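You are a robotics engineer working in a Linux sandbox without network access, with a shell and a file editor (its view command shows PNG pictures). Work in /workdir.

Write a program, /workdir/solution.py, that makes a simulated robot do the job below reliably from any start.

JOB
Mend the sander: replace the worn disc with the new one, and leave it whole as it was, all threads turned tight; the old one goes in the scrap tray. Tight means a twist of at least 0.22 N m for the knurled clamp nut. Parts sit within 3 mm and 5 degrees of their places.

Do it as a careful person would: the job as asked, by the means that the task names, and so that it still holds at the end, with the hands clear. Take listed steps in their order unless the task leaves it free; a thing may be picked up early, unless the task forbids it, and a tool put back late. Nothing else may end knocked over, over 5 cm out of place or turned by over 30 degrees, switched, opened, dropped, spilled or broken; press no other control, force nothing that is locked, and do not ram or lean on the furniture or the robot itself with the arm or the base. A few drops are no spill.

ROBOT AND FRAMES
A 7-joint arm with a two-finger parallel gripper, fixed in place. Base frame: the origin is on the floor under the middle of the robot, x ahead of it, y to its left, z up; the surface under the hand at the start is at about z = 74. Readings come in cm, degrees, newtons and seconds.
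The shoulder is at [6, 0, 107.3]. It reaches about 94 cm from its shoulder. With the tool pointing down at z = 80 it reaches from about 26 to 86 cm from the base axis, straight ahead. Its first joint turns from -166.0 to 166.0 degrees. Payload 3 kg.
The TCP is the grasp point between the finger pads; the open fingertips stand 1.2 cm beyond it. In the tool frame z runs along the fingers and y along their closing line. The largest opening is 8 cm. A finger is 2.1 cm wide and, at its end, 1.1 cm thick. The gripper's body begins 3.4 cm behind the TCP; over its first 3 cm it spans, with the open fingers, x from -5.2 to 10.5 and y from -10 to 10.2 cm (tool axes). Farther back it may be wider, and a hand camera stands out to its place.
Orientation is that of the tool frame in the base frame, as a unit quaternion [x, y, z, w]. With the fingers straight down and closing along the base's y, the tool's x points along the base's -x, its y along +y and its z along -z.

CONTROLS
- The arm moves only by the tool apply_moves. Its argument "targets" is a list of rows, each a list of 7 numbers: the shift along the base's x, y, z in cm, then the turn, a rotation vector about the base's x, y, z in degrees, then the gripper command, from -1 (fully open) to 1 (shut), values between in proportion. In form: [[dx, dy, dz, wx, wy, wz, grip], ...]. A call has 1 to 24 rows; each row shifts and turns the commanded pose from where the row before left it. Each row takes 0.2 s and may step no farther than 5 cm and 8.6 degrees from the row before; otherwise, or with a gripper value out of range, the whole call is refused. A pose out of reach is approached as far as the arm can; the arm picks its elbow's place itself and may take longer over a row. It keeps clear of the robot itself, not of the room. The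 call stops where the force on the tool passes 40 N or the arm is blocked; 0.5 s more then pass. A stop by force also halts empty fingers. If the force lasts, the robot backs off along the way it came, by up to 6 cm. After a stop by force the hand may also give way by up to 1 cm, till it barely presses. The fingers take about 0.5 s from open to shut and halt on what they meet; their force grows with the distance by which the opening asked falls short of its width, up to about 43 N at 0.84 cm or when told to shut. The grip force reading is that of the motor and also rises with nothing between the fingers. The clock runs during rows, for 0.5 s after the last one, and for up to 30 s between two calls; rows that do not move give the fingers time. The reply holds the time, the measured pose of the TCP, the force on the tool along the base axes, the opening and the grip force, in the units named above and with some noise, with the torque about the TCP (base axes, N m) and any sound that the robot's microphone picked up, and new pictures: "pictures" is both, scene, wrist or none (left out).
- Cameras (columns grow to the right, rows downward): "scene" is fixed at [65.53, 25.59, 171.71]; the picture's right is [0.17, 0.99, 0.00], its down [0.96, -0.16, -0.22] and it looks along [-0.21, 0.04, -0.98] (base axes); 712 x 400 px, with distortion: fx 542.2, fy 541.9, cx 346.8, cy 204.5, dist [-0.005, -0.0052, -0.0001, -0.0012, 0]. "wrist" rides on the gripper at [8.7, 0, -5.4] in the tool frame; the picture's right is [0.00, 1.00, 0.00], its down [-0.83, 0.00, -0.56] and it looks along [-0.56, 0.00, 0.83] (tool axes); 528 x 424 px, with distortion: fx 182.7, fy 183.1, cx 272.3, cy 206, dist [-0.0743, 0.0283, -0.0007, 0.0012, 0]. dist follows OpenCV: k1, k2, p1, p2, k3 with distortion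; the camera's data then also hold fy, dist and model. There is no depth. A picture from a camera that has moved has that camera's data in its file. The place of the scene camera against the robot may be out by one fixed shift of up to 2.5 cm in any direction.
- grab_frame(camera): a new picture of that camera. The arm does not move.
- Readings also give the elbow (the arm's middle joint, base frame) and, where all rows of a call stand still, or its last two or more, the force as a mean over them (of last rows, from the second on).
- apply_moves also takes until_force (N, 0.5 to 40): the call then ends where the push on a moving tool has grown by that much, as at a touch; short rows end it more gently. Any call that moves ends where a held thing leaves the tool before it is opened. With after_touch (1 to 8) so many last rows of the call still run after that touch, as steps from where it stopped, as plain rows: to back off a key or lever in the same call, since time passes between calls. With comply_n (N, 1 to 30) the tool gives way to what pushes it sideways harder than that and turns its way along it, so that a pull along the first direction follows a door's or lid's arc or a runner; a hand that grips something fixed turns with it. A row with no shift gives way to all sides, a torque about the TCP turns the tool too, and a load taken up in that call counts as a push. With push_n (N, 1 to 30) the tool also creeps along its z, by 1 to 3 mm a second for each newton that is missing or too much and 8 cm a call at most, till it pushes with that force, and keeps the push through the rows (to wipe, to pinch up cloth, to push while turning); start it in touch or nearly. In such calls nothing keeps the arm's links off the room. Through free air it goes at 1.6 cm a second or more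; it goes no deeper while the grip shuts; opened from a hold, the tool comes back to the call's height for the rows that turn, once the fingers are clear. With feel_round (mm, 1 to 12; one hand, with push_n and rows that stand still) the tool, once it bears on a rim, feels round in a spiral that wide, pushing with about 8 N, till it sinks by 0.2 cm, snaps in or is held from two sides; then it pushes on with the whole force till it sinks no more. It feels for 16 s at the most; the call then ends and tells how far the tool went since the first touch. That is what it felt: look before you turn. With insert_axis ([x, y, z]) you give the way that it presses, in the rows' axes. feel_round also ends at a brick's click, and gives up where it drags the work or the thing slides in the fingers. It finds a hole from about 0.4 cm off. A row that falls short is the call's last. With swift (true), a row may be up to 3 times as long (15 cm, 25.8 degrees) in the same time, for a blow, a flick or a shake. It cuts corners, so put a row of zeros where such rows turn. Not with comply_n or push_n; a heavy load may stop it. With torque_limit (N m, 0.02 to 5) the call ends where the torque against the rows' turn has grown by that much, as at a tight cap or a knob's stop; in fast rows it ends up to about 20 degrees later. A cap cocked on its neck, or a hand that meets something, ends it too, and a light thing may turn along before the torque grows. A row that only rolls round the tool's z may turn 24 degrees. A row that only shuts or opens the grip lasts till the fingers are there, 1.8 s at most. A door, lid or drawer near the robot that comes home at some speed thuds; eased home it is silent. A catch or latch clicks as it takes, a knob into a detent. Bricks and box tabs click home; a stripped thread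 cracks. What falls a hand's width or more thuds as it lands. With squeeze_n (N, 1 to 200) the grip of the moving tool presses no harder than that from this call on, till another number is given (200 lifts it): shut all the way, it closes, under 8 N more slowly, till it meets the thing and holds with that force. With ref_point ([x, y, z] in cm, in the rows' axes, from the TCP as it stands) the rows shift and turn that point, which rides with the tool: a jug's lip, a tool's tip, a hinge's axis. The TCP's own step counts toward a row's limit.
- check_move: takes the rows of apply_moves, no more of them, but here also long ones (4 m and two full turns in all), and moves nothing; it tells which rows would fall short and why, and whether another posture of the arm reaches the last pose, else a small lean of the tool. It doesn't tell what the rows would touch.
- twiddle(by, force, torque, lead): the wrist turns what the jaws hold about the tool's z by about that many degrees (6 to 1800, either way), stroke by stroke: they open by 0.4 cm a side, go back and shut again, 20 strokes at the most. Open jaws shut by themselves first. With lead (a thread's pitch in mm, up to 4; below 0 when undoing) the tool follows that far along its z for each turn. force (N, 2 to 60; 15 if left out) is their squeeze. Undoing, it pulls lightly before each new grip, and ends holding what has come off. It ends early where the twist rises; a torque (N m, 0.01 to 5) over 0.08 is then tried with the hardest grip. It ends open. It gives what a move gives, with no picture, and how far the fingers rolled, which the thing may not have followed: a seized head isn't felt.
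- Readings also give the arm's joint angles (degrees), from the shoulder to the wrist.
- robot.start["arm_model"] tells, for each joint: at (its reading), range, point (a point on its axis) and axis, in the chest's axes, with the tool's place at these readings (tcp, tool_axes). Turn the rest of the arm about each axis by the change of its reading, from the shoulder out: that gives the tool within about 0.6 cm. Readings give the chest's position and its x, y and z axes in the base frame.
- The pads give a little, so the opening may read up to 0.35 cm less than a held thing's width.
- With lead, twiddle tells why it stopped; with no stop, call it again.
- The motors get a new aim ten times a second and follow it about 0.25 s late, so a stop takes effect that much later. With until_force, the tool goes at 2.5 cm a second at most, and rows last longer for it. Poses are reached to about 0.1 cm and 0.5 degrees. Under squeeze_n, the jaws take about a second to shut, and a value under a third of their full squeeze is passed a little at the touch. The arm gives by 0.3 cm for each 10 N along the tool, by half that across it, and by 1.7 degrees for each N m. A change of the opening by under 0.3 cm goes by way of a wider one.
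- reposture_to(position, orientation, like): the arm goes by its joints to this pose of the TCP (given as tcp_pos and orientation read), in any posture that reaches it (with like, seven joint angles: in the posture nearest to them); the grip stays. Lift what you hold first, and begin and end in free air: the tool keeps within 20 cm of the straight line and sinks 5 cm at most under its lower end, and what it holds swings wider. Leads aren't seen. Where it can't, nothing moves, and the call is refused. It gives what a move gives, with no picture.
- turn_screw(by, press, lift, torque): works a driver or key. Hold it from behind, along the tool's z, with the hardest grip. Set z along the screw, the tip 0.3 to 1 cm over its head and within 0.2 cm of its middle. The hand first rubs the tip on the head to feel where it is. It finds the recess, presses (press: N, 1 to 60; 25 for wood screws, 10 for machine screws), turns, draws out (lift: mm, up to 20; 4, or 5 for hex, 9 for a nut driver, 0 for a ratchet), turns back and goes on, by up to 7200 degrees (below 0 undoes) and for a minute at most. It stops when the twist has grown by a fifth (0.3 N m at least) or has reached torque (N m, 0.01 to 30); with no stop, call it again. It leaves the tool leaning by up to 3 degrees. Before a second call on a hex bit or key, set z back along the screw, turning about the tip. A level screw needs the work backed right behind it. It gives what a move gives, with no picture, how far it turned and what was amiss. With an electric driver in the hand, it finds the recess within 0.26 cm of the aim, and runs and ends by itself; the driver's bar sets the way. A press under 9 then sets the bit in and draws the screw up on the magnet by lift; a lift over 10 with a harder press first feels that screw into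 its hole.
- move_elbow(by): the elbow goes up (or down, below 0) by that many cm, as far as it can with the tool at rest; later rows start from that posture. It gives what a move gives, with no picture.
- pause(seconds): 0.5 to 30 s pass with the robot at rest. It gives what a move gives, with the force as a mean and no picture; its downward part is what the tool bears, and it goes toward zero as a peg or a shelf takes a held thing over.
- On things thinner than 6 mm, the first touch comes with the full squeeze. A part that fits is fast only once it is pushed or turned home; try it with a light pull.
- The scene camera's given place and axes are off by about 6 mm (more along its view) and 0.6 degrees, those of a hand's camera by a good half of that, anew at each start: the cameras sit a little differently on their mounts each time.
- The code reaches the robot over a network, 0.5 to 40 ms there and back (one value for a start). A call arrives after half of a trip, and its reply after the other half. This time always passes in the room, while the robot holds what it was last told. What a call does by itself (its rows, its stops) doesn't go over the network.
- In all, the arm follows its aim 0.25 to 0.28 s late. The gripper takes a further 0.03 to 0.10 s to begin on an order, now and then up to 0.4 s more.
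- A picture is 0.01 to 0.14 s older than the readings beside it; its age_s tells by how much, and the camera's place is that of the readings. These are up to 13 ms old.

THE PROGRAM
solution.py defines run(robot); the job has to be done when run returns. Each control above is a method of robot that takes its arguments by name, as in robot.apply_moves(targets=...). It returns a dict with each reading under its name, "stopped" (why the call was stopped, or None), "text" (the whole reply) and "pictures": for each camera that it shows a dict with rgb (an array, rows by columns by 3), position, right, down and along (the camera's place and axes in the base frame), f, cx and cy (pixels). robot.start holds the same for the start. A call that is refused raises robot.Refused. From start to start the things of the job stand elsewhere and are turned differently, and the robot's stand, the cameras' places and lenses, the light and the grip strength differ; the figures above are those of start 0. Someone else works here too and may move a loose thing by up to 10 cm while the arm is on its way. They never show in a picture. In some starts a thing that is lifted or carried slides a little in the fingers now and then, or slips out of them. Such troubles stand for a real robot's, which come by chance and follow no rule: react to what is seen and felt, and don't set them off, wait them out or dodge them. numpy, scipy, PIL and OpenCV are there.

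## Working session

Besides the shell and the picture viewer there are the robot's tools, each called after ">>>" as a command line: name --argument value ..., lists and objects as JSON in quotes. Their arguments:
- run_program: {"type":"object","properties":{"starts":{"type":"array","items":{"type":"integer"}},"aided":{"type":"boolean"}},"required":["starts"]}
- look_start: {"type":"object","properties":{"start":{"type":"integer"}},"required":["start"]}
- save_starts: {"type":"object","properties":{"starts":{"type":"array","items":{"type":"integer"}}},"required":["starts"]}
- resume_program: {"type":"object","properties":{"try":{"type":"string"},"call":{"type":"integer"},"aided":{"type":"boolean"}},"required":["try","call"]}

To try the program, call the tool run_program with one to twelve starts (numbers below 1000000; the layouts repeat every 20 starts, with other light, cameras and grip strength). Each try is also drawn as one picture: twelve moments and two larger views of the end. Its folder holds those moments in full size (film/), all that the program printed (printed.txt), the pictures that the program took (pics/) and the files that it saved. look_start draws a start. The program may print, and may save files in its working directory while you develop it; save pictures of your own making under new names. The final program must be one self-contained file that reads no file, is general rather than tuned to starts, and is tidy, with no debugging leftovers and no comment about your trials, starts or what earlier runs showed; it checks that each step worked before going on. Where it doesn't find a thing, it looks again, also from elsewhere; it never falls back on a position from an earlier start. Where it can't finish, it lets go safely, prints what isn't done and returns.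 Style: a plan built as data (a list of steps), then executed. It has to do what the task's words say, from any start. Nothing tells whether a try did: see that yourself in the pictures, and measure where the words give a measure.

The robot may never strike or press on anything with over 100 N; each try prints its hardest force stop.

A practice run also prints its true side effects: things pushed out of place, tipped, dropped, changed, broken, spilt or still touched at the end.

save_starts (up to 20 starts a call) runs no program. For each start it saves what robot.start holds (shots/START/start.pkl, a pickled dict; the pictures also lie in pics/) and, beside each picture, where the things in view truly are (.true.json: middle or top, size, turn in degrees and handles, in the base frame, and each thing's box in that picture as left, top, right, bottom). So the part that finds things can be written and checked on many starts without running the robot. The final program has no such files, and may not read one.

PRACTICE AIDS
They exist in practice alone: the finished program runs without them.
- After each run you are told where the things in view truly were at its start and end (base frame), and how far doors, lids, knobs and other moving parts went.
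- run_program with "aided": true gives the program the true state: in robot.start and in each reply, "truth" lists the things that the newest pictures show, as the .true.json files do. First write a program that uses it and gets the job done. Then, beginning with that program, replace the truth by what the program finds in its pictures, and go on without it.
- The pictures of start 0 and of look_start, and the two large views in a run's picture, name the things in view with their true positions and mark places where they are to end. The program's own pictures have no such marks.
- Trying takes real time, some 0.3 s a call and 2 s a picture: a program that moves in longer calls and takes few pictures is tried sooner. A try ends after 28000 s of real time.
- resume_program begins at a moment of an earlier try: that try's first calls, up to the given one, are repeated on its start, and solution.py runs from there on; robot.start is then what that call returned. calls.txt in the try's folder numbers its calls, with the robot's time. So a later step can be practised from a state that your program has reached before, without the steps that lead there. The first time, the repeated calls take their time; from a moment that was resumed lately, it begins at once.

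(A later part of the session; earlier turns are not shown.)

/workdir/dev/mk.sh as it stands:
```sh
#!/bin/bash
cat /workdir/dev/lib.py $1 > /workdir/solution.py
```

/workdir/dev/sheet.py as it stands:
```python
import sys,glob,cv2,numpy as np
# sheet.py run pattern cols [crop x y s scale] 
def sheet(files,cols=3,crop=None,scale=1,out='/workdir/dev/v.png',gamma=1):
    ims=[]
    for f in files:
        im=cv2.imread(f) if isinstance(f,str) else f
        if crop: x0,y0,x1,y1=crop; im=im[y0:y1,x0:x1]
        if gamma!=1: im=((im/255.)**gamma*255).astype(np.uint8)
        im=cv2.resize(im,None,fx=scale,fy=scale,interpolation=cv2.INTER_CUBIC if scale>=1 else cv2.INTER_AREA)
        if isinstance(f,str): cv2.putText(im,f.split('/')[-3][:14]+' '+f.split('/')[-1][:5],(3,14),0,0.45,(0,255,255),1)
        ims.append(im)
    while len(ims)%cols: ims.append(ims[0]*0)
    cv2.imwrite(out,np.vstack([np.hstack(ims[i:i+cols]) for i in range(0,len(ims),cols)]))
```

```bash
cd /workdir; cat > dev/lib.py <<'E'
import numpy as np, cv2, pickle
from scipy.spatial.transform import Rotation as Rot
def down(yaw, tilt=0):
    return Rot.from_euler('z',yaw,degrees=True)*Rot.from_euler('y',tilt,degrees=True)*Rot.from_quat([0,1,0,0])
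class A:
    def __init__(s,robot,grip=-1):
        s.r=robot; s.last=robot.start; s.grip=grip
    @property
    def p(s): return np.array(s.last['tcp_pos'],float)
    @property
    def R(s): return Rot.from_quat(s.last['orientation'])
    @property
    def yaw(s):
        x=-s.R.as_matrix()[:,0]; y=np.degrees(np.arctan2(x[1],x[0]))
        g=np.degrees(np.arctan2(s.p[1],s.p[0]-6))-s.last['joint angles'][6]
        return y+360*round((g-y)/360)
    def show(s,tag=''):
        l=s.last
        print(tag,'t',l['clock'],'p',l['tcp_pos'],'yaw %.1f'%s.yaw,'F',l.get('mean force',l['force']),'T',l['ft_torque'],'w',l['grip_width'],'g',l['grasp_force'],'j',[round(x) for x in l['joint angles']],'stop',(l['stopped'] or '')[:70],l.get('sound',''))
    def go(s,p=None,yaw=None,grip=None,step=4.0,rstep=8,tail=0,tilt=0,check=True,**kw):
        p=s.p if p is None else np.array(p,float); yaw=s.yaw if yaw is None else yaw
        if grip is not None: s.grip=grip
        d=p-s.p; dy=yaw-s.yaw
        lean=(down(s.yaw,tilt)*s.R.inv()).as_rotvec(degrees=True)
        n=max(1,int(np.ceil(max(np.linalg.norm(d)/step,(abs(dy)+np.linalg.norm(lean))/rstep))))
        Rs=[Rot.from_euler('z',dy*i/n,degrees=True)*Rot.from_rotvec(lean*i/n,degrees=True) for i in range(n+1)]
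        rows=[[*map(float,d/n),*map(float,(Rs[i+1]*Rs[i].inv()).as_rotvec(degrees=True)),s.grip] for i in range(n)]+[[0,0,0,0,0,0,s.grip]]*tail
        while rows:
            k=dict(kw)
            if len(rows)>24: k.pop('pictures',None)
            s.last=s.r.apply_moves(targets=rows[:24],**k); rows=rows[24:]
            if s.last['stopped']: return s.last
        if check and (np.linalg.norm(s.p-p)>0.6 or abs(s.yaw-yaw)>3):
            print(s.last['text']); raise RuntimeError('short')
        return s.last
    def rows(s,rows,**kw):
        s.last=s.r.apply_moves(targets=[[*map(float,r),s.grip] for r in rows],**kw); return s.last
    def setgrip(s,g,n=4,**kw):
        s.grip=g; return s.rows([[0]*6]*n,**kw)
def things(l):
    return {t['name'][:4]:(t['centre'],t['yaw'],t['tilt']) for t in l.get('truth',[]) if 'centre' in t and 'tray' not in t['name']}
def gw(w): return 1-2*w/8.0
E
cat > dev/e4.py <<'E'
def run(robot):
    a=A(robot,1)
    n=np.array([55.9,36.1,87.1]); d=np.array([48.7,47.2,75.4])
    def S(tag): a.show(tag); print('    ',things(a.last))
    a.go([n[0],n[1],95]);
    a.go(yaw=45,pictures='wrist',tail=2); S('turned')
    park=n+np.array([11,11,0])
    a.go([park[0],park[1],95]); a.go([park[0],park[1],77],pictures='wrist',tail=2);S('over park')
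    a.go([park[0],park[1],74.5],until_force=3,step=0.3,pictures='wrist');S('touch')
    a.setgrip(gw(5.5),pictures='wrist');S('open')
    a.go([park[0],park[1],80],pictures='wrist',tail=2);
    a.go([park[0],park[1],95],grip=-1);
    a.go([n[0],n[1],95]);
    a.go([n[0],n[1],89],pictures='wrist',tail=2);S('over')
    a.go([n[0],n[1],85.8],pictures='wrist',tail=2,step=1,until_force=5);S('at hub')
    a.setgrip(1,squeeze_n=30,pictures='wrist');S('shut')
    for i in range(4):
        a.go(a.p+[0,0,1.2],until_force=10,tail=3,step=.4,pictures='wrist'); S('lift')
        if a.last['stopped']: return
    a.go([n[0],n[1],95]);
    a.go([69.3,21.2,95],pictures='both');S('over tray')
    a.go([69.3,21.2,79],pictures='wrist');S('over tray')
    a.go([69.3,21.2,75],until_force=3,step=0.3,pictures='wrist');S('touch')
    a.setgrip(gw(6.5),pictures='wrist');S('open')
    a.go([69.3,21.2,95],pictures='wrist')
    a.go([n[0],n[1],95],grip=-1);
    a.go([n[0],n[1],90],pictures='wrist',tail=2);S('over')
    a.go([n[0]-2,n[1]-2,89],45,tilt=-20,pictures='wrist',tail=2);S('over')
    a.go([n[0],n[1],95],45);
E
dev/mk.sh dev/e4.py
```

```text
(no output)
```

>>> resume_program --try "004_start0" --call 24 --aided true

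```text
start 0: the program ran to its end; ended at 253 s after 27 calls; force stops 0; side effects: none; picture: runs/006_start0/film.png
truly, at the start (base frame, cm): new disc middle [48.7, 47.2, 75.4], turned -78.0 degrees; knurled clamp nut middle [55.9, 36.1, 87.1], turned -45.0 degrees; worn disc middle [55.9, 36.1, 84.8], turned -45.0 degrees; scrap tray top [69.3, 21.2, 74.4], turned -45.0 degrees
truly, at the end (base frame, cm): new disc middle [48.7, 47.2, 75.4], turned -78.0 degrees; knurled clamp nut middle [66.8, 46.9, 74.9], turned 134.0 degrees; worn disc middle [69.4, 21.2, 75.8], turned -44.0 degrees; scrap tray top [69.3, 21.2, 74.4], turned -45.0 degrees; scrap tray middle [69.3, 21.2, 77.0], turned -45.0 degrees
p  
     {'new ': ([48.7, 47.2, 75.4], -78.0, 0), 'worn': ([55.8, 36.1, 85.9], -44.0, 0)}
lift t 234.2 p [55.81, 36.07, 88.22] yaw 45.3 F [0.01, -0.07, -0.78] T [-0.04, 0.01, -0.02] w 4.34 g 25.6 j [19, 27, 18, 113, -12, 42, -2] stop  
     {'new ': ([48.7, 47.2, 75.4], -78.0, 0), 'worn': ([55.8, 36.1, 87.1], -44.0, 0)}
lift t 236.2 p [55.74, 36.08, 89.41] yaw 45.3 F [-0.1, 0.06, -0.78] T [0.02, 0.0, 0.01] w 4.34 g 25.5 j [18, 26, 18, 113, -11, 43, -2] stop  
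     {'new ': ([48.7, 47.2, 75.4], -78.0, 0), 'worn': ([55.7, 36.1, 88.3], -44.0, 0)}
lift t 238.1 p [55.8, 36.1, 90.61] yaw 45.3 F [0.23, 0.17, -0.87] T [0.01, -0.02, 0.0] w 4.34 g 25.5 j [18, 24, 19, 112, -11, 45, -2] stop  
     {'new ': ([48.7, 47.2, 75.4], -78.0, 0), 'worn': ([55.8, 36.1, 89.5], -44.0, 0)}
over tray t 240.8 p [69.21, 21.27, 95.13] yaw 45.3 F [-0.2, 0.6, -1.3] T [-0.04, -0.06, -0.03] w 4.34 g 25.9 j [6, 28, 14, 98, -8, 55, -22] stop  
     {'new ': ([48.7, 47.2, 75.4], -78.0, 0), 'knur': ([66.8, 46.9, 74.9], 134.0, 0), 'worn': ([69.2, 21.3, 94.0], -44.0, 0), 'yell': ([96.5, -3.9, 74.7], 44.0, 90)}
over tray t 242.3 p [69.47, 21.33, 78.97] yaw 45.3 F [-0.4, -0.6, -1.2] T [0.01, -0.02, 0.0] w 4.34 g 25.6 j [9, 44, 11, 98, -12, 39, -19] stop  
     {'new ': ([48.7, 47.2, 75.4], -78.0, 0), 'knur': ([66.8, 46.9, 74.9], 134.0, 0), 'worn': ([69.5, 21.3, 77.9], -44.0, 0)}
touch t 244.5 p [69.36, 21.19, 77.41] yaw 45.3 F [0.0, -0.4, 0.0] T [0.04, 0.02, 0.0] w 4.34 g 26.2 j [9, 46, 10, 98, -12, 38, -19] stop stopped in row 8: the force on the tool changed by as much as was aske 
     {'new ': ([48.7, 47.2, 75.4], -78.0, 0), 'knur': ([66.8, 46.9, 74.9], 134.0, 0), 'worn': ([69.4, 21.2, 76.3], -44.0, 0)}
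open t 246.1 p [69.36, 21.19, 77.41] yaw 45.3 F [0.12, -0.13, 0.25] T [0.02, 0.04, -0.01] w 6.54 g 0.0 j [9, 46, 10, 98, -12, 38, -19] stop  
     {'new ': ([48.7, 47.2, 75.4], -78.0, 0), 'knur': ([66.8, 46.9, 74.9], 134.0, 0), 'worn': ([69.4, 21.2, 75.8], -44.0, 0)}
over t 250.5 p [55.88, 36.25, 89.89] yaw 45.3 F [0.09, 0.06, -0.54] T [0.0, 0.0, 0.02] w 7.99 g 0.1 j [19, 25, 18, 112, -11, 44, -2] stop  
     {'new ': ([48.7, 47.2, 75.4], -78.0, 0), 'knur': ([66.8, 46.9, 74.9], 134.0, 0), 'worn': ([69.4, 21.2, 75.8], -44.0, 0)}
over t 252.0 p [53.94, 34.08, 89.01] yaw 45.1 F [-0.15, 0.07, 0.27] T [-0.01, 0.02, -0.01] w 7.99 g 0.1 j [14, 19, 19, 133, -9, 10, -5] stop  
     {'new ': ([48.7, 47.2, 75.4], -78.0, 0), 'knur': ([66.8, 46.9, 74.9], 134.0, 0), 'worn': ([69.4, 21.2, 75.8], -44.0, 0)}
```

```bash
cd /workdir; cut -c1-220 runs/006_start0/printed.txt | head -22; python3 -c "
import sys,glob; sys.path.insert(0,'dev')
from sheet import *
f=sorted(glob.glob('runs/006_start0/pics/*wrist.png'));print(len(f))
sheet(f[-20:],5,(150,100,400,330),1.25,gamma=.7)"
```

```text
turned t 213.5 p [55.83, 36.09, 95.05] yaw 45.0 F [0.21, -0.1, -0.63] T [-0.01, 0.0, -0.02] w 3.36 g 25.8 j [16, 20, 21, 111, -10, 50, -3] stop  
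     {'new ': ([48.7, 47.2, 75.4], -78.0, 0), 'knur': ([55.8, 36.0, 94.4], 134.0, 0), 'worn': ([55.9, 36.1, 84.8], -45.0, 0)}
over park t 216.9 p [66.84, 46.97, 77.55] yaw 45.2 F [3.97, 2.69, 3.92] T [-0.51, 0.63, 0.08] w 3.36 g 26.3 j [29, 66, 15, 59, -16, 58, -1] stop  
     {'new ': ([48.7, 47.2, 75.4], -78.0, 0), 'knur': ([66.8, 46.9, 76.9], 134.0, 1), 'worn': ([55.9, 36.1, 84.9], -45.0, 3)}
touch t 217.9 p [66.81, 46.99, 77.58] yaw 45.2 F [3.6, 3.5, 1.3] T [-0.38, 0.43, 0.04] w 3.36 g 25.9 j [29, 66, 15, 58, -16, 59, -1] stop stopped in row 2: the force on the tool changed by as much as was aske 
     {'new ': ([48.7, 47.2, 75.4], -78.0, 0), 'knur': ([66.8, 46.9, 76.9], 134.0, 1), 'worn': ([55.8, 36.0, 84.8], -45.0, 1)}
open t 220.3 p [66.79, 46.99, 77.5] yaw 45.2 F [-0.1, 0.05, 0.29] T [-0.02, 0.0, 0.0] w 5.57 g 0.2 j [29, 67, 15, 58, -16, 59, -1] stop  
     {'new ': ([48.7, 47.2, 75.4], -78.0, 0), 'knur': ([66.8, 46.9, 74.9], 134.0, 0), 'worn': ([55.8, 36.0, 84.8], -45.0, 0)}
over t 225.6 p [56.0, 36.15, 89.01] yaw 45.3 F [0.3, -0.19, -0.17] T [0.03, -0.01, 0.04] w 7.98 g 0.0 j [18, 26, 18, 112, -11, 43, -2] stop  
     {'new ': ([48.7, 47.2, 75.4], -78.0, 0), 'worn': ([55.8, 36.0, 84.8], -44.0, 0)}
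at hub t 227.8 p [55.86, 36.11, 85.9] yaw 45.3 F [0.82, -0.68, 2.67] T [-0.09, -0.07, -0.03] w 7.98 g 0.1 j [19, 29, 17, 113, -13, 40, -1] stop  
     {'new ': ([48.7, 47.2, 75.4], -78.0, 0), 'worn': ([55.8, 36.1, 84.8], -45.0, 0)}
shut t 230.3 p [55.85, 36.12, 85.9] yaw 45.3 F [-0.11, -0.14, 3.07] T [-0.04, -0.03, -0.01] w 4.34 g 25.2 j [19, 29, 17, 113, -13, 40, -1] stop  
     {'new ': ([48.7, 47.2, 75.4], -78.0, 0), 'worn': ([55.8, 36.1, 84.8], -44.0, 0)}
lift t 232.3 p [55.79, 36.07, 86.99] yaw 45.3 F [0.17, -0.02, -0.77] T [-0.03, -0.02, -0.02] w 4.34 g 25.4 j [19, 28, 18, 113, -12, 41, -1] stop  
     {'new ': ([48.7, 47.2, 75.4], -78.0, 0), 'worn': ([55.8, 36.1, 85.9], -44.0, 0)}
lift t 234.2 p [55.81, 36.07, 88.22] yaw 45.3 F [0.01, -0.07, -0.78] T [-0.04, 0.01, -0.02] w 4.34 g 25.6 j [19, 27, 18, 113, -12, 42, -2] stop  
     {'new ': ([48.7, 47.2, 75.4], -78.0, 0), 'worn': ([55.8, 36.1, 87.1], -44.0, 0)}
lift t 236.2 p [55.74, 36.08, 89.41] yaw 45.3 F [-0.1, 0.06, -0.78] T [0.02, 0.0, 0.01] w 4.34 g 25.5 j [18, 26, 18, 113, -11, 43, -2] stop  
     {'new ': ([48.7, 47.2, 75.4], -78.0, 0), 'worn': ([55.7, 36.1, 88.3], -44.0, 0)}
lift t 238.1 p [55.8, 36.1, 90.61] yaw 45.3 F [0.23, 0.17, -0.87] T [0.01, -0.02, 0.0] w 4.34 g 25.5 j [18, 24, 19, 112, -11, 45, -2] stop  
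     {'new ': ([48.7, 47.2, 75.4], -78.0, 0), 'worn': ([55.8, 36.1, 89.5], -44.0, 0)}
20
```

View /workdir/dev/v.png

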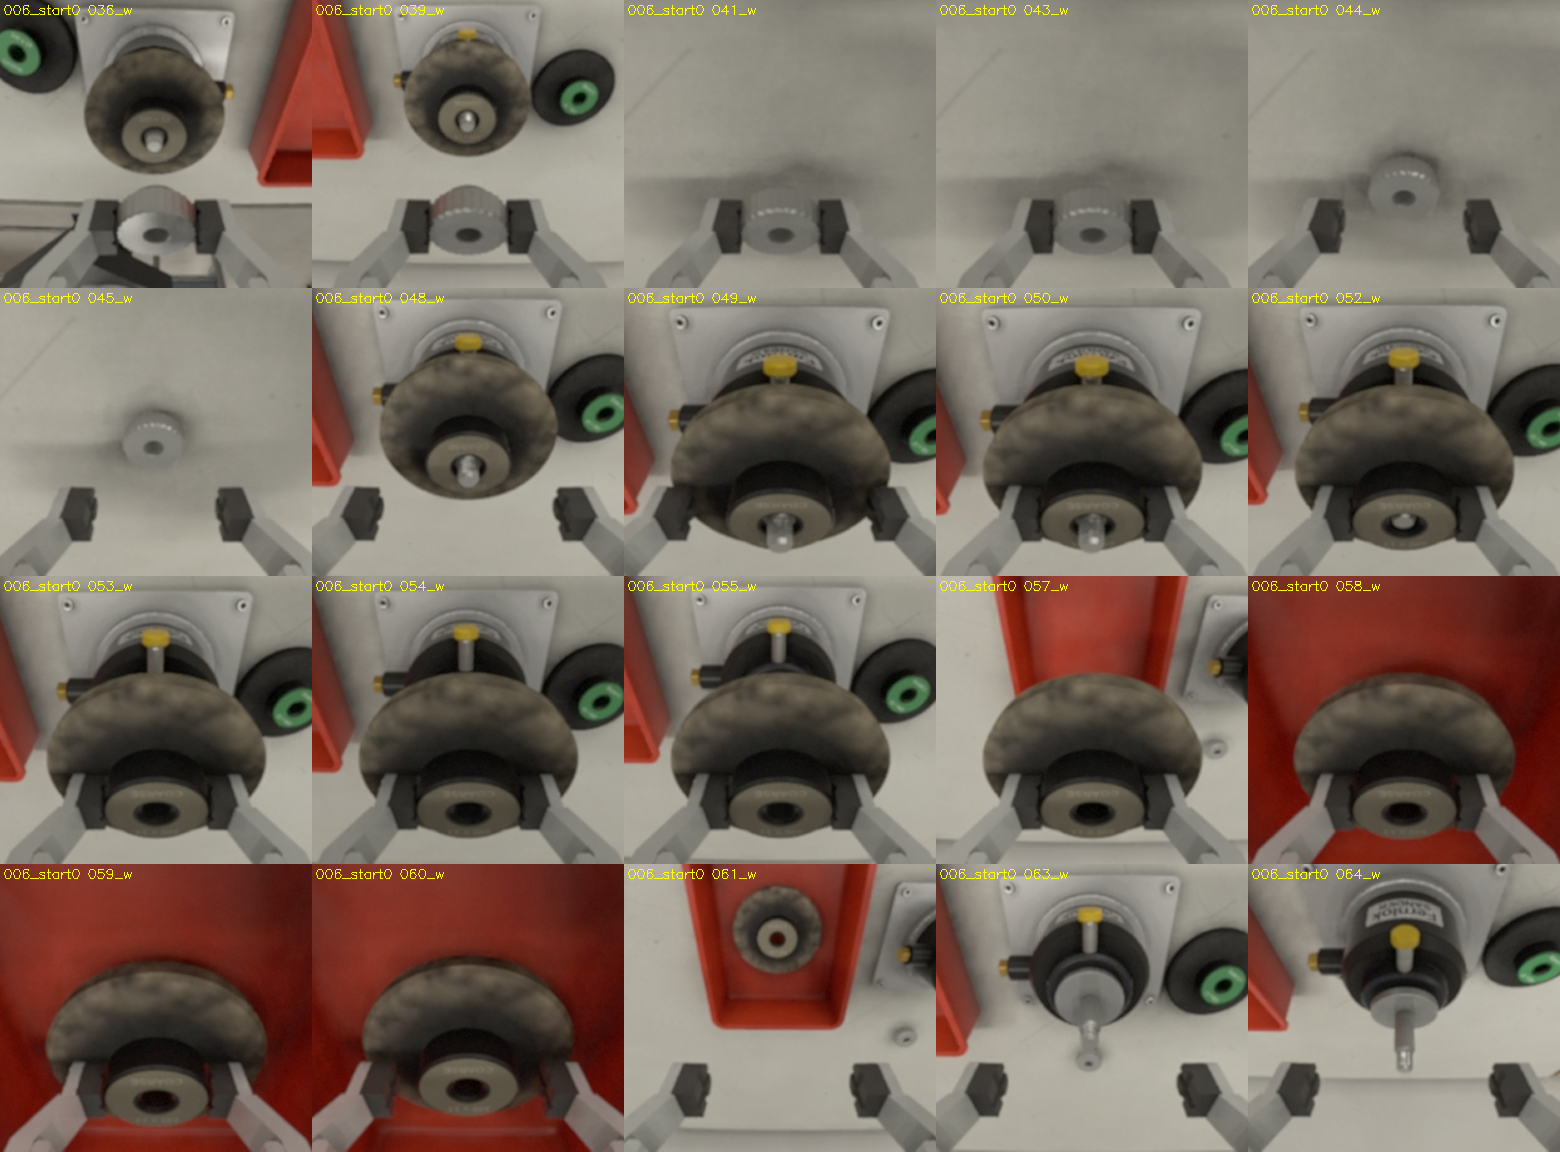

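```bash
cd /workdir; cat > dev/e5.py <<'E'
def run(robot):
    a=A(robot,-1)
    n=np.array([55.87,36.07,87.1]); d=np.array([48.7,47.2,75.4]); k=[66.8,46.9]
    def S(tag): a.show(tag); print('    ',things(a.last))
    a.go([d[0],d[1],95],-50); a.go([d[0],d[1],82],pictures='wrist',tail=2); S('over new')
    a.go([d[0],d[1],76.75],step=1,until_force=5,tail=3,pictures='wrist'); S('at new')
    a.setgrip(1,squeeze_n=40,pictures='wrist');S('shut')
    a.go([d[0],d[1],92],pictures='wrist',tail=2); S('up')
    a.go([n[0],n[1],91],pictures='wrist',tail=2); S('over')
    a.go([n[0],n[1],86.6],step=.5,until_force=4,tail=3,pictures='wrist'); S('in')
    a.go([n[0],n[1],85.6],step=.1,until_force=3,pictures='wrist'); S('seat'); print(a.last['text'])
    a.last=robot.pause(seconds=0.5); S('p')
    a.setgrip(-1,pictures='wrist');S('open')
    a.go([n[0],n[1],95],pictures='wrist',tail=2);S('up')
    a.go([k[0],k[1],95],135); a.go([k[0],k[1],82],grip=gw(6),tail=2,pictures='wrist');S('over nut')
    a.go([k[0],k[1],75.55],step=1,until_force=5,tail=3,pictures='wrist'); S('at nut')
    a.setgrip(1,squeeze_n=40,pictures='wrist');S('shut')
    a.go([k[0],k[1],92],pictures='wrist',tail=2); S('up')
    a.go([n[0],n[1],90],pictures='wrist',tail=2); S('over')
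    a.go([n[0],n[1],87.6],step=.1,until_force=3,pictures='wrist'); S('seat')
    a.last=robot.pause(seconds=0.5); S('p')
    for i in range(3):
        a.last=robot.twiddle(by=720,force=20,torque=0.4,lead=1.5)
        print(a.last['text'].split('chest axes')[1][55:]); 
        a.last=robot.grab_frame(camera='wrist'); print(things(a.last))
        a.last=robot.pause(seconds=0.5); S('p')
E
dev/mk.sh dev/e5.py; tail -1 runs/006_start0/calls.txt
```

```text
51 253.2 s apply_moves
```

>>> resume_program --try "006_start0" --call 51 --aided true

```text
start 0: the program ran to its end; ended at 303 s after 28 calls; force stops 0; side effects: none; picture: runs/007_start0/film.png
truly, at the start (base frame, cm): new disc middle [48.7, 47.2, 75.4], turned -78.0 degrees; knurled clamp nut middle [55.9, 36.1, 87.1], turned -45.0 degrees; worn disc middle [55.9, 36.1, 84.8], turned -45.0 degrees; scrap tray top [69.3, 21.2, 74.4], turned -45.0 degrees
truly, at the end (base frame, cm): new disc middle [55.8, 36.0, 84.8], turned -75.0 degrees; knurled clamp nut middle [63.3, 53.8, 74.9], turned 129.0 degrees; worn disc middle [69.3, 21.1, 75.8], turned -44.0 degrees; scrap tray top [69.3, 21.2, 74.4], turned -45.0 degrees; scrap tray middle [69.3, 21.2, 77.0], turned -45.0 degrees
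 135.1 F [-0.03, -0.21, 0.59] T [0.0, 0.01, 0.0] w 0.0 g 33.0 j [20, 54, 29, 64, -25, 68, -87] stop  
     {'new ': ([55.8, 36.0, 84.8], -75.0, 0), 'knur': ([63.3, 53.8, 74.9], 129.0, 0), 'worn': ([69.3, 21.1, 75.8], -44.0, 0)}
over t 287.7 p [55.87, 36.09, 90.06] yaw 135.1 F [-0.79, -0.39, -0.05] T [-0.05, -0.02, 0.02] w 0.0 g 32.8 j [4, 28, 34, 112, -21, 46, -85] stop  
     {'new ': ([55.8, 36.0, 84.8], -75.0, 0), 'knur': ([63.3, 53.8, 74.9], 129.0, 0), 'worn': ([69.3, 21.1, 75.8], -44.0, 0)}
seat t 292.3 p [55.87, 36.17, 88.31] yaw 135.1 F [0.2, -0.5, -0.7] T [-0.01, 0.02, 0.01] w 0.0 g 33.8 j [5, 30, 33, 112, -23, 44, -84] stop stopped in row 20: the force on the tool changed by as much as was ask 
     {'new ': ([55.8, 36.0, 84.8], -75.0, 0), 'knur': ([63.3, 53.8, 74.9], 129.0, 0), 'worn': ([69.3, 21.1, 75.8], -44.0, 0)}
p t 293.4 p [55.88, 36.17, 88.31] yaw 135.1 F [-0.08, -0.16, 0.14] T [-0.04, -0.02, 0.03] w 0.0 g 32.8 j [5, 30, 33, 112, -23, 44, -84] stop  
     {'new ': ([55.8, 36.0, 84.8], -75.0, 0), 'knur': ([63.3, 53.8, 74.9], 129.0, 0), 'worn': ([69.3, 21.1, 75.8], -44.0, 0)}
ingers rolled: 0.0
strokes: 0
stopped: the jaws are shut, and hold nothing
{'new ': ([55.8, 36.0, 84.8], -75.0, 0), 'knur': ([63.3, 53.8, 74.9], 129.0, 0), 'worn': ([69.3, 21.1, 75.8], -44.0, 0)}
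p t 296.4 p [55.88, 36.17, 88.31] yaw 135.1 F [0.01, 0.08, -0.19] T [-0.02, 0.02, 0.0] w 0.0 g 32.9 j [5, 30, 33, 112, -23, 44, -84] stop  
     {'new ': ([55.8, 36.0, 84.8], -75.0, 0), 'knur': ([63.3, 53.8, 74.9], 129.0, 0), 'worn': ([69.3, 21.1, 75.8], -44.0, 0)}
ingers rolled: 0.0
strokes: 0
stopped: the jaws are shut, and hold nothing
{'new ': ([55.8, 36.0, 84.8], -75.0, 0), 'knur': ([63.3, 53.8, 74.9], 129.0, 0), 'worn': ([69.3, 21.1, 75.8], -44.0, 0)}
p t 299.5 p [55.88, 36.17, 88.31] yaw 135.1 F [0.38, -0.14, -0.01] T [-0.01, -0.04, -0.02] w 0.0 g 33.3 j [5, 30, 33, 112, -23, 44, -84] stop  
     {'new ': ([55.8, 36.0, 84.8], -75.0, 0), 'knur': ([63.3, 53.8, 74.9], 129.0, 0), 'worn': ([69.3, 21.1, 75.8], -44.0, 0)}
ingers rolled: 0.0
strokes: 0
stopped: the jaws are shut, and hold nothing
{'new ': ([55.8, 36.0, 84.8], -75.0, 0), 'knur': ([63.3, 53.8, 74.9], 129.0, 0), 'worn': ([69.3, 21.1, 75.8], -44.0, 0)}
p t 302.6 p [55.88, 36.17, 88.31] yaw 135.1 F [0.03, -0.27, -0.17] T [0.03, 0.02, -0.01] w 0.0 g 32.8 j [5, 30, 33, 112, -23, 44, -84] stop  
     {'new ': ([55.8, 36.0, 84.8], -75.0, 0), 'knur': ([63.3, 53.8, 74.9], 129.0, 0), 'worn': ([69.3, 21.1, 75.8], -44.0, 0)}
```

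```bash
cd /workdir; cut -c1-220 runs/007_start0/printed.txt | head -46
```

```text
over new t 257.8 p [48.61, 47.44, 81.92] yaw -50.3 F [0.03, 0.44, -0.64] T [0.0, -0.01, 0.0] w 7.97 g 0.0 j [41, 36, 7, 107, -7, 38, 103] stop  
     {'new ': ([48.7, 47.2, 75.4], -78.0, 0), 'knur': ([66.8, 46.9, 74.9], 134.0, 0), 'worn': ([69.3, 21.1, 75.8], -44.0, 0)}
at new t 261.0 p [48.84, 47.02, 76.72] yaw -50.3 F [-0.1, 0.0, 0.05] T [0.01, -0.01, -0.01] w 7.97 g 0.1 j [42, 42, 6, 106, -7, 33, 103] stop  
     {'new ': ([48.7, 47.2, 75.4], -78.0, 0), 'worn': ([69.3, 21.1, 75.8], -44.0, 0)}
shut t 262.6 p [48.84, 47.02, 76.72] yaw -50.3 F [0.06, -0.12, 0.17] T [0.02, -0.01, -0.02] w 4.31 g 42.7 j [42, 42, 6, 106, -7, 33, 103] stop  
     {'new ': ([48.7, 47.2, 75.4], -78.0, 0), 'knur': ([66.8, 46.9, 74.9], 134.0, 0), 'worn': ([69.3, 21.1, 75.8], -44.0, 0)}
up t 264.3 p [48.65, 47.2, 92.03] yaw -50.4 F [0.08, -0.41, -0.34] T [0.02, 0.04, 0.0] w 4.26 g 42.9 j [41, 25, 8, 107, -4, 48, 101] stop  
     {'new ': ([48.5, 47.4, 90.7], -78.0, 0), 'knur': ([66.8, 46.9, 74.9], 134.0, 0), 'worn': ([69.3, 21.1, 75.8], -44.0, 0)}
over t 266.1 p [55.74, 35.88, 90.9] yaw -50.3 F [0.53, -0.63, -0.83] T [0.02, 0.01, 0.0] w 4.26 g 42.6 j [32, 23, 5, 113, -3, 44, 88] stop  
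     {'new ': ([55.6, 36.1, 89.6], -78.0, 1), 'knur': ([66.8, 46.9, 74.9], 134.0, 0), 'worn': ([69.3, 21.1, 75.8], -44.0, 0)}
in t 267.6 p [55.91, 36.01, 89.57] yaw -50.3 F [-0.8, -1.0, -0.4] T [0.02, -0.05, 0.02] w 4.26 g 42.5 j [32, 24, 4, 113, -3, 43, 88] stop stopped in row 5: the force on the tool changed by as much as was aske 
     {'new ': ([55.8, 36.2, 88.2], -78.0, 1), 'knur': ([66.8, 46.9, 74.9], 134.0, 0), 'worn': ([69.3, 21.1, 75.8], -44.0, 0)}
seat t 269.3 p [56.0, 36.08, 89.14] yaw -50.3 F [-0.1, -0.7, -0.7] T [0.02, 0.02, 0.02] w 4.26 g 42.4 j [32, 25, 4, 112, -3, 43, 88] stop stopped in row 6: the force on the tool changed by as much as was aske 
     {'new ': ([55.8, 36.3, 87.8], -78.0, 0), 'knur': ([66.8, 46.9, 74.9], 134.0, 0), 'worn': ([69.3, 21.1, 75.8], -44.0, 0)}
clock: 269.3
tcp_pos: [56.0, 36.08, 89.14]
orientation: [0.425, 0.905, -0.001, 0.002]
force: [-0.1, -0.7, -0.7]
ft_torque: [0.02, 0.02, 0.02]
grip_width: 4.26
grasp_force: 42.4
joint angles: [31.6, 24.9, 4.5, 112.5, -3.2, 42.7, 88.3]
elbow: [23.56, 11.82, 132.49]
joints allow a turn about the tool's z of: [70.0, -330.0]
chest position: [-0.0, -0.0, 107.3]
chest axes: [[1.0, 0.0, 0.0], [0.0, 1.0, 0.0], [0.0, 0.0, 1.0]]
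stopped in row 6: the force on the tool changed by as much as was asked; the commanded pose now lies on the row's line, as far along as the tool got
p t 270.3 p [56.02, 36.08, 89.14] yaw -50.3 F [-0.06, -0.4, -0.74] T [0.0, -0.03, 0.03] w 4.26 g 42.6 j [32, 25, 4, 112, -3, 43, 88] stop  
     {'new ': ([55.8, 36.3, 87.8], -78.0, 0), 'knur': ([66.8, 46.9, 74.9], 134.0, 0), 'worn': ([69.3, 21.1, 75.8], -44.0, 0)}
open t 271.8 p [55.89, 36.08, 89.15] yaw -50.3 F [0.06, -0.1, -0.06] T [0.0, 0.01, -0.03] w 7.99 g 0.0 j [32, 25, 4, 113, -3, 43, 88] stop  
     {'new ': ([55.9, 36.0, 84.8], -74.0, 0), 'knur': ([66.8, 46.9, 74.9], 134.0, 0), 'worn': ([69.3, 21.1, 75.8], -44.0, 0)}
up t 273.2 p [55.89, 36.15, 94.91] yaw -50.3 F [0.08, -0.26, 0.71] T [-0.01, 0.0, 0.0] w 7.99 g 0.1 j [31, 19, 5, 111, -2, 49, 88] stop  
     {'new ': ([55.9, 36.0, 84.8], -74.0, 0), 'knur': ([66.8, 46.9, 74.9], 134.0, 0), 'worn': ([69.3, 21.1, 75.8], -44.0, 0)}
over nut t 280.2 p [66.79, 47.07, 82.0] yaw 135.1 F [0.51, 0.02, -0.19] T [-0.03, 0.0, -0.02] w 5.99 g 0.1 j [21, 62, 27, 63, -28, 60, -86] stop  
     {'new ': ([55.9, 36.0, 84.8], -74.0, 0), 'knur': ([63.3, 53.8, 74.9], 129.0, 0), 'worn': ([69.3, 21.1, 75.8], -44.0, 0)}
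at nut t 282.5 p [66.75, 46.96, 78.73] yaw 135.2 F [-1.1, -0.3, 1.2] T [-0.04, 0.11, 0.04] w 5.99 g 0.0 j [22, 66, 26, 61, -28, 59, -86] stop stopped in row 5: the force on the tool changed by as much as was aske 
     {'new ': ([55.8, 36.0, 84.8], -75.0, 0), 'knur': ([63.3, 53.8, 74.9], 129.0, 0), 'worn': ([69.3, 21.1, 75.8], -44.0, 0)}
shut t 284.2 p [66.78, 46.93, 78.76] yaw 135.1 F [0.62, 0.39, 0.35] T [-0.06, 0.03, 0.0] w 0.0 g 33.1 j [22, 66, 26, 61, -28, 59, -86] stop  
     {'new ': ([55.8, 36.0, 84.8], -75.0, 0), 'knur': ([63.3, 53.8, 74.9], 129.0, 0), 'worn': ([69.3, 21.1, 75.8], -44.0, 0)}
up t 286.0 p [66.73, 46.74, 91.94] yaw 135.1 F [-0.03, -0.21, 0.59] T [0.0, 0.01, 0.0] w 0.0 g 33.0 j [20, 54, 29, 64, -25, 68, -87] stop  
     {'new ': ([55.8, 36.0, 84.8], -75.0, 0), 'knur': ([63.3, 53.8, 74.9], 129.0, 0), 'worn': ([69.3, 21.1, 75.8], -44.0, 0)}
over t 287.7 p [55.87, 36.09, 90.06] yaw 135.1 F [-0.79, -0.39, -0.05] T [-0.05, -0.02, 0.02] w 0.0 g 32.8 j [4, 28, 34, 112, -21, 46, -85] stop  
     {'new ': ([55.8, 36.0, 84.8], -75.0, 0), 'knur': ([63.3, 53.8, 74.9], 129.0, 0), 'worn': ([69.3, 21.1, 75.8], -44.0, 0)}
seat t 292.3 p [55.87, 36.17, 88.31] yaw 135.1 F [0.2, -0.5, -0.7] T [-0.01, 0.02, 0.01] w 0.0 g 33.8 j [5, 30, 33, 112, -23, 44, -84] stop stopped in row 20: the force on the tool changed by as much as was ask 
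     {'new ': ([55.8, 36.0, 84.8], -75.0, 0), 'knur': ([63.3, 53.8, 74.9], 129.0, 0), 'worn': ([69.3, 21.1, 75.8], -44.0, 0)}
p t 293.4 p [55.88, 36.17, 88.31] yaw 135.1 F [-0.08, -0.16, 0.14] T [-0.04, -0.02, 0.03] w 0.0 g 32.8 j [5, 30, 33, 112, -23, 44, -84] stop  
```

```bash
cd /workdir; cat > dev/lib.py <<'E'
import numpy as np, cv2, pickle
from scipy.spatial.transform import Rotation as Rot
def down(yaw, tilt=0):
    return Rot.from_euler('z',yaw,degrees=True)*Rot.from_euler('y',tilt,degrees=True)*Rot.from_quat([0,1,0,0])
class A:
    def __init__(s,robot,grip=-1):
        s.r=robot; s.last=robot.start; s.grip=grip
        if 'tcp_pos' not in s.last: s.last=robot.pause(seconds=.5)
        s.sync()
    def sync(s): s.cp=s.p; s.cR=s.R
    @property
    def p(s): return np.array(s.last['tcp_pos'],float)
    @property
    def R(s): return Rot.from_quat(s.last['orientation'])
    def yawof(s,R):
        x=-R.as_matrix()[:,0]; y=np.degrees(np.arctan2(x[1],x[0]))
        g=np.degrees(np.arctan2(s.p[1],s.p[0]-6))-s.last['joint angles'][6]
        return y+360*round((g-y)/360)
    @property
    def yaw(s): return s.yawof(s.R)
    def show(s,tag=''):
        l=s.last
        print(tag,'t',l['clock'],'p',l['tcp_pos'],'yaw %.1f'%s.yaw,'lean %.1f'%np.degrees(np.arccos(-s.R.as_matrix()[2,2])),'F',l.get('mean force',l['force']),'T',l['ft_torque'],'w',l['grip_width'],'g',l['grasp_force'],'j7',l['joint angles'][6],'stop',(l['stopped'] or '')[:40],l.get('sound',''))
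    def go(s,p=None,yaw=None,grip=None,step=4.0,rstep=8,tail=0,tilt=0,check=True,**kw):
        y0=s.yawof(s.cR)
        p=s.cp if p is None else np.array(p,float); yaw=y0 if yaw is None else yaw
        if grip is not None: s.grip=grip
        d=p-s.cp; dy=yaw-y0
        lean=(down(y0,tilt)*s.cR.inv()).as_rotvec(degrees=True)
        n=max(1,int(np.ceil(max(np.linalg.norm(d)/step,(abs(dy)+np.linalg.norm(lean))/rstep))))
        Rs=[Rot.from_euler('z',dy*i/n,degrees=True)*Rot.from_rotvec(lean*i/n,degrees=True) for i in range(n+1)]
        rows=[[*map(float,d/n),*map(float,(Rs[i+1]*Rs[i].inv()).as_rotvec(degrees=True)),s.grip] for i in range(n)]+[[0,0,0,0,0,0,s.grip]]*tail
        while rows:
            k=dict(kw)
            if len(rows)>24: k.pop('pictures',None)
            s.last=s.r.apply_moves(targets=rows[:24],**k); rows=rows[24:]
            if s.last['stopped']: s.sync(); return s.last
        s.cp=p; s.cR=down(yaw,tilt)
        if check and (np.linalg.norm(s.p-p)>0.8 or abs(s.yaw-yaw)>3):
            print(s.last['text']); raise RuntimeError('short')
        return s.last
    def rows(s,rows,**kw):
        s.last=s.r.apply_moves(targets=[[*map(float,r),s.grip] for r in rows],**kw); return s.last
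    def setgrip(s,g,n=4,**kw):
        s.grip=g; return s.rows([[0]*6]*n,**kw)
    def fine(s,p,tol=0.03,v=False):
        p=np.array(p,float)
        for i in range(5):
            e=p-s.p
            if v: print('   fine',e.round(2))
            if np.abs(e[:2]).max()<=tol and abs(e[2])<0.08: break
            s.rows([[*e,0,0,0],[0]*6,[0]*6])
        s.cp=p
    def extra(s): return s.last['text'].split('1.0]]\n')[-1].replace('\n','; ')
def things(l):
    return {t['name'][:4]:(t['centre'],t['yaw'],t['tilt']) for t in l.get('truth',[]) if 'centre' in t and t['name'][:4] in ('new ','knur','worn')}
def gw(w): return 1-2*w/8.0
E
cat > dev/e6.py <<'E'
def run(robot):
    a=A(robot,gw(6))
    n=np.array([55.87,36.07,87.1]); k=[63.3,53.8]
    def S(tag): a.show(tag); print('    ',things(a.last))
    a.go([k[0],k[1],82],tail=0);S('over nut')
    for i in range(4): a.last=robot.pause(seconds=.5); print(a.p)
    a.go([k[0],k[1],90],200); a.go([k[0],k[1],82]);S('over nut')
    for i in range(4): a.last=robot.pause(seconds=.5); print(a.p)
    a.fine([k[0],k[1],82],v=True)
    a.go([k[0],k[1],75.55],step=1,until_force=5,tail=3,pictures='wrist'); S('at nut')
    a.fine([k[0],k[1],75.55],v=True)
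    a.setgrip(1,squeeze_n=40,pictures='wrist');S('shut')
    a.go([k[0],k[1],92],pictures='wrist',tail=2); S('up')
    a.go([n[0],n[1],90],45,pictures='wrist',tail=2); S('over')
    a.fine([n[0],n[1],89.2],v=True)
    a.go([n[0],n[1],87.6],step=.1,until_force=3,pictures='wrist'); S('seat')
    a.last=robot.pause(seconds=0.5); S('p')
    for i in range(4):
        a.last=robot.twiddle(by=720,force=20,torque=0.4,lead=1.5)
        S('tw'); print(a.extra()); 
        f=robot.grab_frame(camera='wrist'); print(things(f))
        if a.last['stopped']: break
E
dev/mk.sh dev/e6.py; grep -n "280.2" runs/007_start0/calls.txt
```

```text
64:64 280.2 s apply_moves
```

>>> resume_program --try "007_start0" --call 64 --aided true

```text
start 0: the program ran to its end; ended at 519 s after 39 calls; force stops 0; side effects: none; picture: runs/008_start0/film.png
truly, at the start (base frame, cm): new disc middle [48.7, 47.2, 75.4], turned -78.0 degrees; knurled clamp nut middle [55.9, 36.1, 87.1], turned -45.0 degrees; worn disc middle [55.9, 36.1, 84.8], turned -45.0 degrees; scrap tray top [69.3, 21.2, 74.4], turned -45.0 degrees
truly, at the end (base frame, cm): new disc middle [55.9, 36.0, 84.8], turned -74.0 degrees; knurled clamp nut middle [55.9, 36.1, 87.1], turned 95.0 degrees; worn disc middle [69.3, 21.1, 75.8], turned -44.0 degrees; scrap tray top [69.3, 21.2, 74.4], turned -45.0 degrees; scrap tray middle [69.3, 21.2, 77.0], turned -45.0 degrees
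], -74.0, 0), 'knur': ([56.0, 36.0, 89.5], -26.0, 0), 'worn': ([69.3, 21.1, 75.8], -44.0, 0)}
   fine [-0.09  0.08 -0.85]
   fine [ 0.    0.03 -0.01]
   fine [ 0.    0.03 -0.01]
   fine [ 0.   -0.06  0.03]
   fine [ 0.   -0.06  0.03]
seat t 323.0 p [55.84, 36.03, 88.58] yaw 44.8 lean 0.1 F [-1.2, 0.4, -0.3] T [0.03, -0.03, -0.03] w 3.21 g 42.8 j7 -1.5 stop stopped in row 8: the force on the tool  
     {'new ': ([55.9, 36.0, 84.8], -74.0, 0), 'knur': ([55.9, 36.1, 87.9], -28.0, 0), 'worn': ([69.3, 21.1, 75.8], -44.0, 0)}
p t 324.0 p [55.84, 36.03, 88.58] yaw 44.9 lean 0.1 F [-0.34, 0.88, -0.82] T [0.03, 0.01, -0.01] w 3.21 g 42.6 j7 -1.5 stop  
     {'new ': ([55.9, 36.0, 84.8], -74.0, 0), 'knur': ([55.9, 36.1, 87.9], -28.0, 0), 'worn': ([69.3, 21.1, 75.8], -44.0, 0)}
tw t 376.2 p [55.82, 36.05, 88.32] yaw 44.2 lean 0.5 F [-0.23, 0.33, 0.02] T [0.01, 0.0, -0.01] w 5.08 g 0.2 j7 -8.5 stop  
     {'new ': ([55.9, 36.0, 84.8], -74.0, 0), 'knur': ([55.9, 36.1, 87.6], -30.0, 0), 'worn': ([69.3, 21.1, 75.8], -44.0, 0)}
fingers rolled: 720.0; strokes: 6
{'new ': ([55.9, 36.0, 84.8], -74.0, 0), 'knur': ([55.9, 36.1, 87.6], -30.0, 0), 'worn': ([69.3, 21.1, 75.8], -44.0, 0)}
tw t 429.8 p [55.86, 36.05, 88.0] yaw 43.4 lean 0.5 F [0.01, -0.05, 0.13] T [-0.02, 0.0, 0.04] w 5.08 g 0.1 j7 -7.9 stop  
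     {'new ': ([55.9, 36.0, 84.8], -74.0, 0), 'knur': ([55.9, 36.1, 87.3], -31.0, 0), 'worn': ([69.3, 21.1, 75.8], -44.0, 0)}
fingers rolled: 720.0; strokes: 6
{'new ': ([55.9, 36.0, 84.8], -74.0, 0), 'knur': ([55.9, 36.1, 87.3], -31.0, 0), 'worn': ([69.3, 21.1, 75.8], -44.0, 0)}
tw t 483.7 p [55.87, 36.06, 87.76] yaw 42.9 lean 0.5 F [-0.13, 0.13, -0.03] T [-0.02, 0.01, 0.02] w 5.07 g 0.2 j7 -7.6 stop  
     {'new ': ([55.9, 36.0, 84.8], -74.0, 0), 'knur': ([55.9, 36.1, 87.1], 98.0, 0), 'worn': ([69.3, 21.1, 75.8], -44.0, 0)}
fingers rolled: 720.0; strokes: 6
{'new ': ([55.9, 36.0, 84.8], -74.0, 0), 'knur': ([55.9, 36.1, 87.1], 98.0, 0), 'worn': ([69.3, 21.1, 75.8], -44.0, 0)}
tw t 519.1 p [55.87, 36.09, 87.78] yaw 80.7 lean 0.9 F [-0.12, -0.08, -0.11] T [0.03, 0.0, 0.02] w 5.15 g 0.1 j7 -42.7 stop the twist at the wrist rose to the torqu 
     {'new ': ([55.9, 36.0, 84.8], -74.0, 0), 'knur': ([55.9, 36.1, 87.1], 95.0, 0), 'worn': ([69.3, 21.1, 75.8], -44.0, 0)}
fingers rolled: 143.0; strokes: 5; stopped: the twist at the wrist rose to the torque asked for
{'new ': ([55.9, 36.0, 84.8], -74.0, 0), 'knur': ([55.9, 36.1, 87.1], 95.0, 0), 'worn': ([69.3, 21.1, 75.8], -44.0, 0)}
```

```bash
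cd /workdir; cut -c1-220 runs/008_start0/printed.txt | head -34
```

```text
over nut t 281.5 p [63.23, 53.81, 82.09] yaw 135.1 lean 0.3 F [0.7, 0.7, -0.2] T [0.01, -0.02, -0.05] w 6.0 g 0.0 j7 -82.4 stop  
     {'new ': ([55.9, 36.0, 84.8], -74.0, 0), 'knur': ([63.3, 53.8, 74.9], 129.0, 0), 'worn': ([69.3, 21.1, 75.8], -44.0, 0)}
[63.24 53.79 82.09]
[63.24 53.79 82.08]
[63.24 53.79 82.09]
[63.24 53.79 82.09]
over nut t 288.9 p [63.11, 53.7, 82.07] yaw 200.1 lean 0.1 F [0.1, -0.8, 0.9] T [-0.02, -0.01, 0.01] w 6.0 g 0.1 j7 -144.7 stop  
     {'new ': ([55.9, 36.0, 84.8], -74.0, 0), 'knur': ([63.3, 53.8, 74.9], 129.0, 0), 'worn': ([69.3, 21.1, 75.8], -44.0, 0)}
[63.1  53.63 82.01]
[63.1  53.63 82.01]
[63.1  53.63 82.01]
[63.1  53.63 82.01]
   fine [ 0.2   0.17 -0.01]
   fine [-0.05 -0.02  0.  ]
   fine [-0.04 -0.02 -0.01]
   fine [-0.04 -0.02  0.  ]
   fine [-0.04 -0.02  0.  ]
at nut t 302.3 p [63.26, 53.74, 75.65] yaw 200.1 lean 0.1 F [-0.27, 0.22, 0.17] T [-0.01, 0.04, -0.01] w 6.0 g 0.0 j7 -145.9 stop  
     {'new ': ([55.9, 36.0, 84.8], -74.0, 0), 'knur': ([63.3, 53.8, 74.9], 129.0, 0), 'worn': ([69.3, 21.1, 75.8], -44.0, 0)}
   fine [ 0.04  0.06 -0.1 ]
   fine [ 0.   -0.06  0.13]
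   fine [-0.07  0.06 -0.12]
   fine [ 0.08 -0.08  0.05]
   fine [0.01 0.02 0.04]
shut t 308.3 p [63.29, 53.78, 75.5] yaw 200.1 lean 0.1 F [-0.01, 0.14, -0.02] T [-0.01, 0.02, -0.01] w 3.25 g 43.3 j7 -146.0 stop  
     {'new ': ([55.9, 36.0, 84.8], -74.0, 0), 'knur': ([63.3, 53.8, 74.9], 129.0, 0), 'worn': ([69.3, 21.1, 75.8], -44.0, 0)}
up t 310.2 p [63.37, 53.84, 91.99] yaw 200.1 lean 0.1 F [-0.2, -0.32, -0.43] T [-0.02, 0.01, -0.03] w 3.25 g 43.0 j7 -145.5 stop  
     {'new ': ([55.9, 36.0, 84.8], -74.0, 0), 'knur': ([63.4, 53.8, 91.4], 129.0, 0), 'worn': ([69.3, 21.1, 75.8], -44.0, 0)}
over t 315.2 p [55.96, 35.99, 90.05] yaw 45.4 lean 0.1 F [-0.21, -0.26, -0.96] T [0.02, 0.03, 0.0] w 3.25 g 42.7 j7 -2.5 stop  
     {'new ': ([55.9, 36.0, 84.8], -74.0, 0), 'knur': ([56.0, 36.0, 89.5], -26.0, 0), 'worn': ([69.3, 21.1, 75.8], -44.0, 0)}
   fine [-0.09  0.08 -0.85]
   fine [ 0.    0.03 -0.01]
   fine [ 0.    0.03 -0.01]
   fine [ 0.   -0.06  0.03]
```

```bash
cd /workdir; python3 -c "
import pickle
print({(tuple(pickle.load(open(f'shots/{i}/start.pkl','rb'))['chest position'])) for i in range(20)})"
cat > dev/e7.py <<'E'
def run(robot):
    a=A(robot,-1)
    n=np.array([55.87,36.07,87.1])
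    def S(tag): a.show(tag); print('    ',things(a.last).get('knur'))
    def T(k=6):
        v=[]
        for i in range(k): a.last=robot.pause(seconds=.5); v.append(a.last['ft_torque'][2])
        return np.mean(v).round(3),np.std(v).round(3)
    a.go([n[0],n[1],92],45,grip=1,pictures='wrist',tail=2)
    a.go([n[0],n[1],90],tail=2)
    a.go([n[0],n[1],88.5],step=.1,until_force=2); S('touch')
    a.rows([[0]*6]*8,push_n=3); S('push3'); print(a.extra())
    a.rows([[0]*6]*8,push_n=8); S('push8'); a.sync()
    a.go([n[0],n[1],91],tail=1); a.setgrip(gw(5))
    for yaw,off in [(0,[0.0,0.15]),(-90,[-.15,0])]:
        a.go([n[0]+off[0],n[1]+off[1],87.7],yaw if yaw==0 else -60,tail=3,step=1); S('open')
        a.setgrip(1,n=6,squeeze_n=40); S('shut')
        a.rows([[0]*6]*6,comply_n=1); S('comply');a.sync()
        a.setgrip(gw(5)); S('open')
    a.go([n[0],n[1],87.7],-50,tail=3); a.fine([n[0],n[1],87.7])
    a.setgrip(1,n=6,squeeze_n=200); S('shut')
    for i in range(8):
        a.rows([[0,0,0,0,0,1.0]]+[[0]*6]*2); print(T(3),round(a.yaw,1),things(a.last).get('knur'))
    a.sync(); a.setgrip(gw(4.6))
    z=87.7
    for i in range(9):
        a.go([n[0],n[1],z],-35,rstep=8,tail=2)
        a.setgrip(1,n=3,squeeze_n=25); S('shut')
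        a.rows([[0,0,0.01,0,0,24]]*10+[[0]*6]*2); S('rolled'); z+=.1; a.sync()
        if i>=4:
            a.go(a.cp+[0,0,.6],step=.15,until_force=5,tail=2,check=False); S('pull')
            if not a.last['stopped']: break
        a.setgrip(gw(4.6),n=2)
E
dev/mk.sh dev/e7.py
```

```text
{(-0.0, 0.01, 107.28), (0.0, 0.02, 107.29), (-0.0, 0.01, 107.3), (-0.01, -0.01, 107.28), (-0.0, -0.0, 107.3), (0.02, -0.01, 107.3), (-0.02, 0.01, 107.28), (0.01, -0.02, 107.29), (0.02, -0.01, 107.29), (-0.0, -0.01, 107.3), (-0.01, 0.01, 107.29), (0.01, -0.01, 107.31), (0.01, -0.01, 107.3), (0.01, 0.0, 107.32), (-0.01, 0.0, 107.29), (-0.01, 0.01, 107.3)}
```

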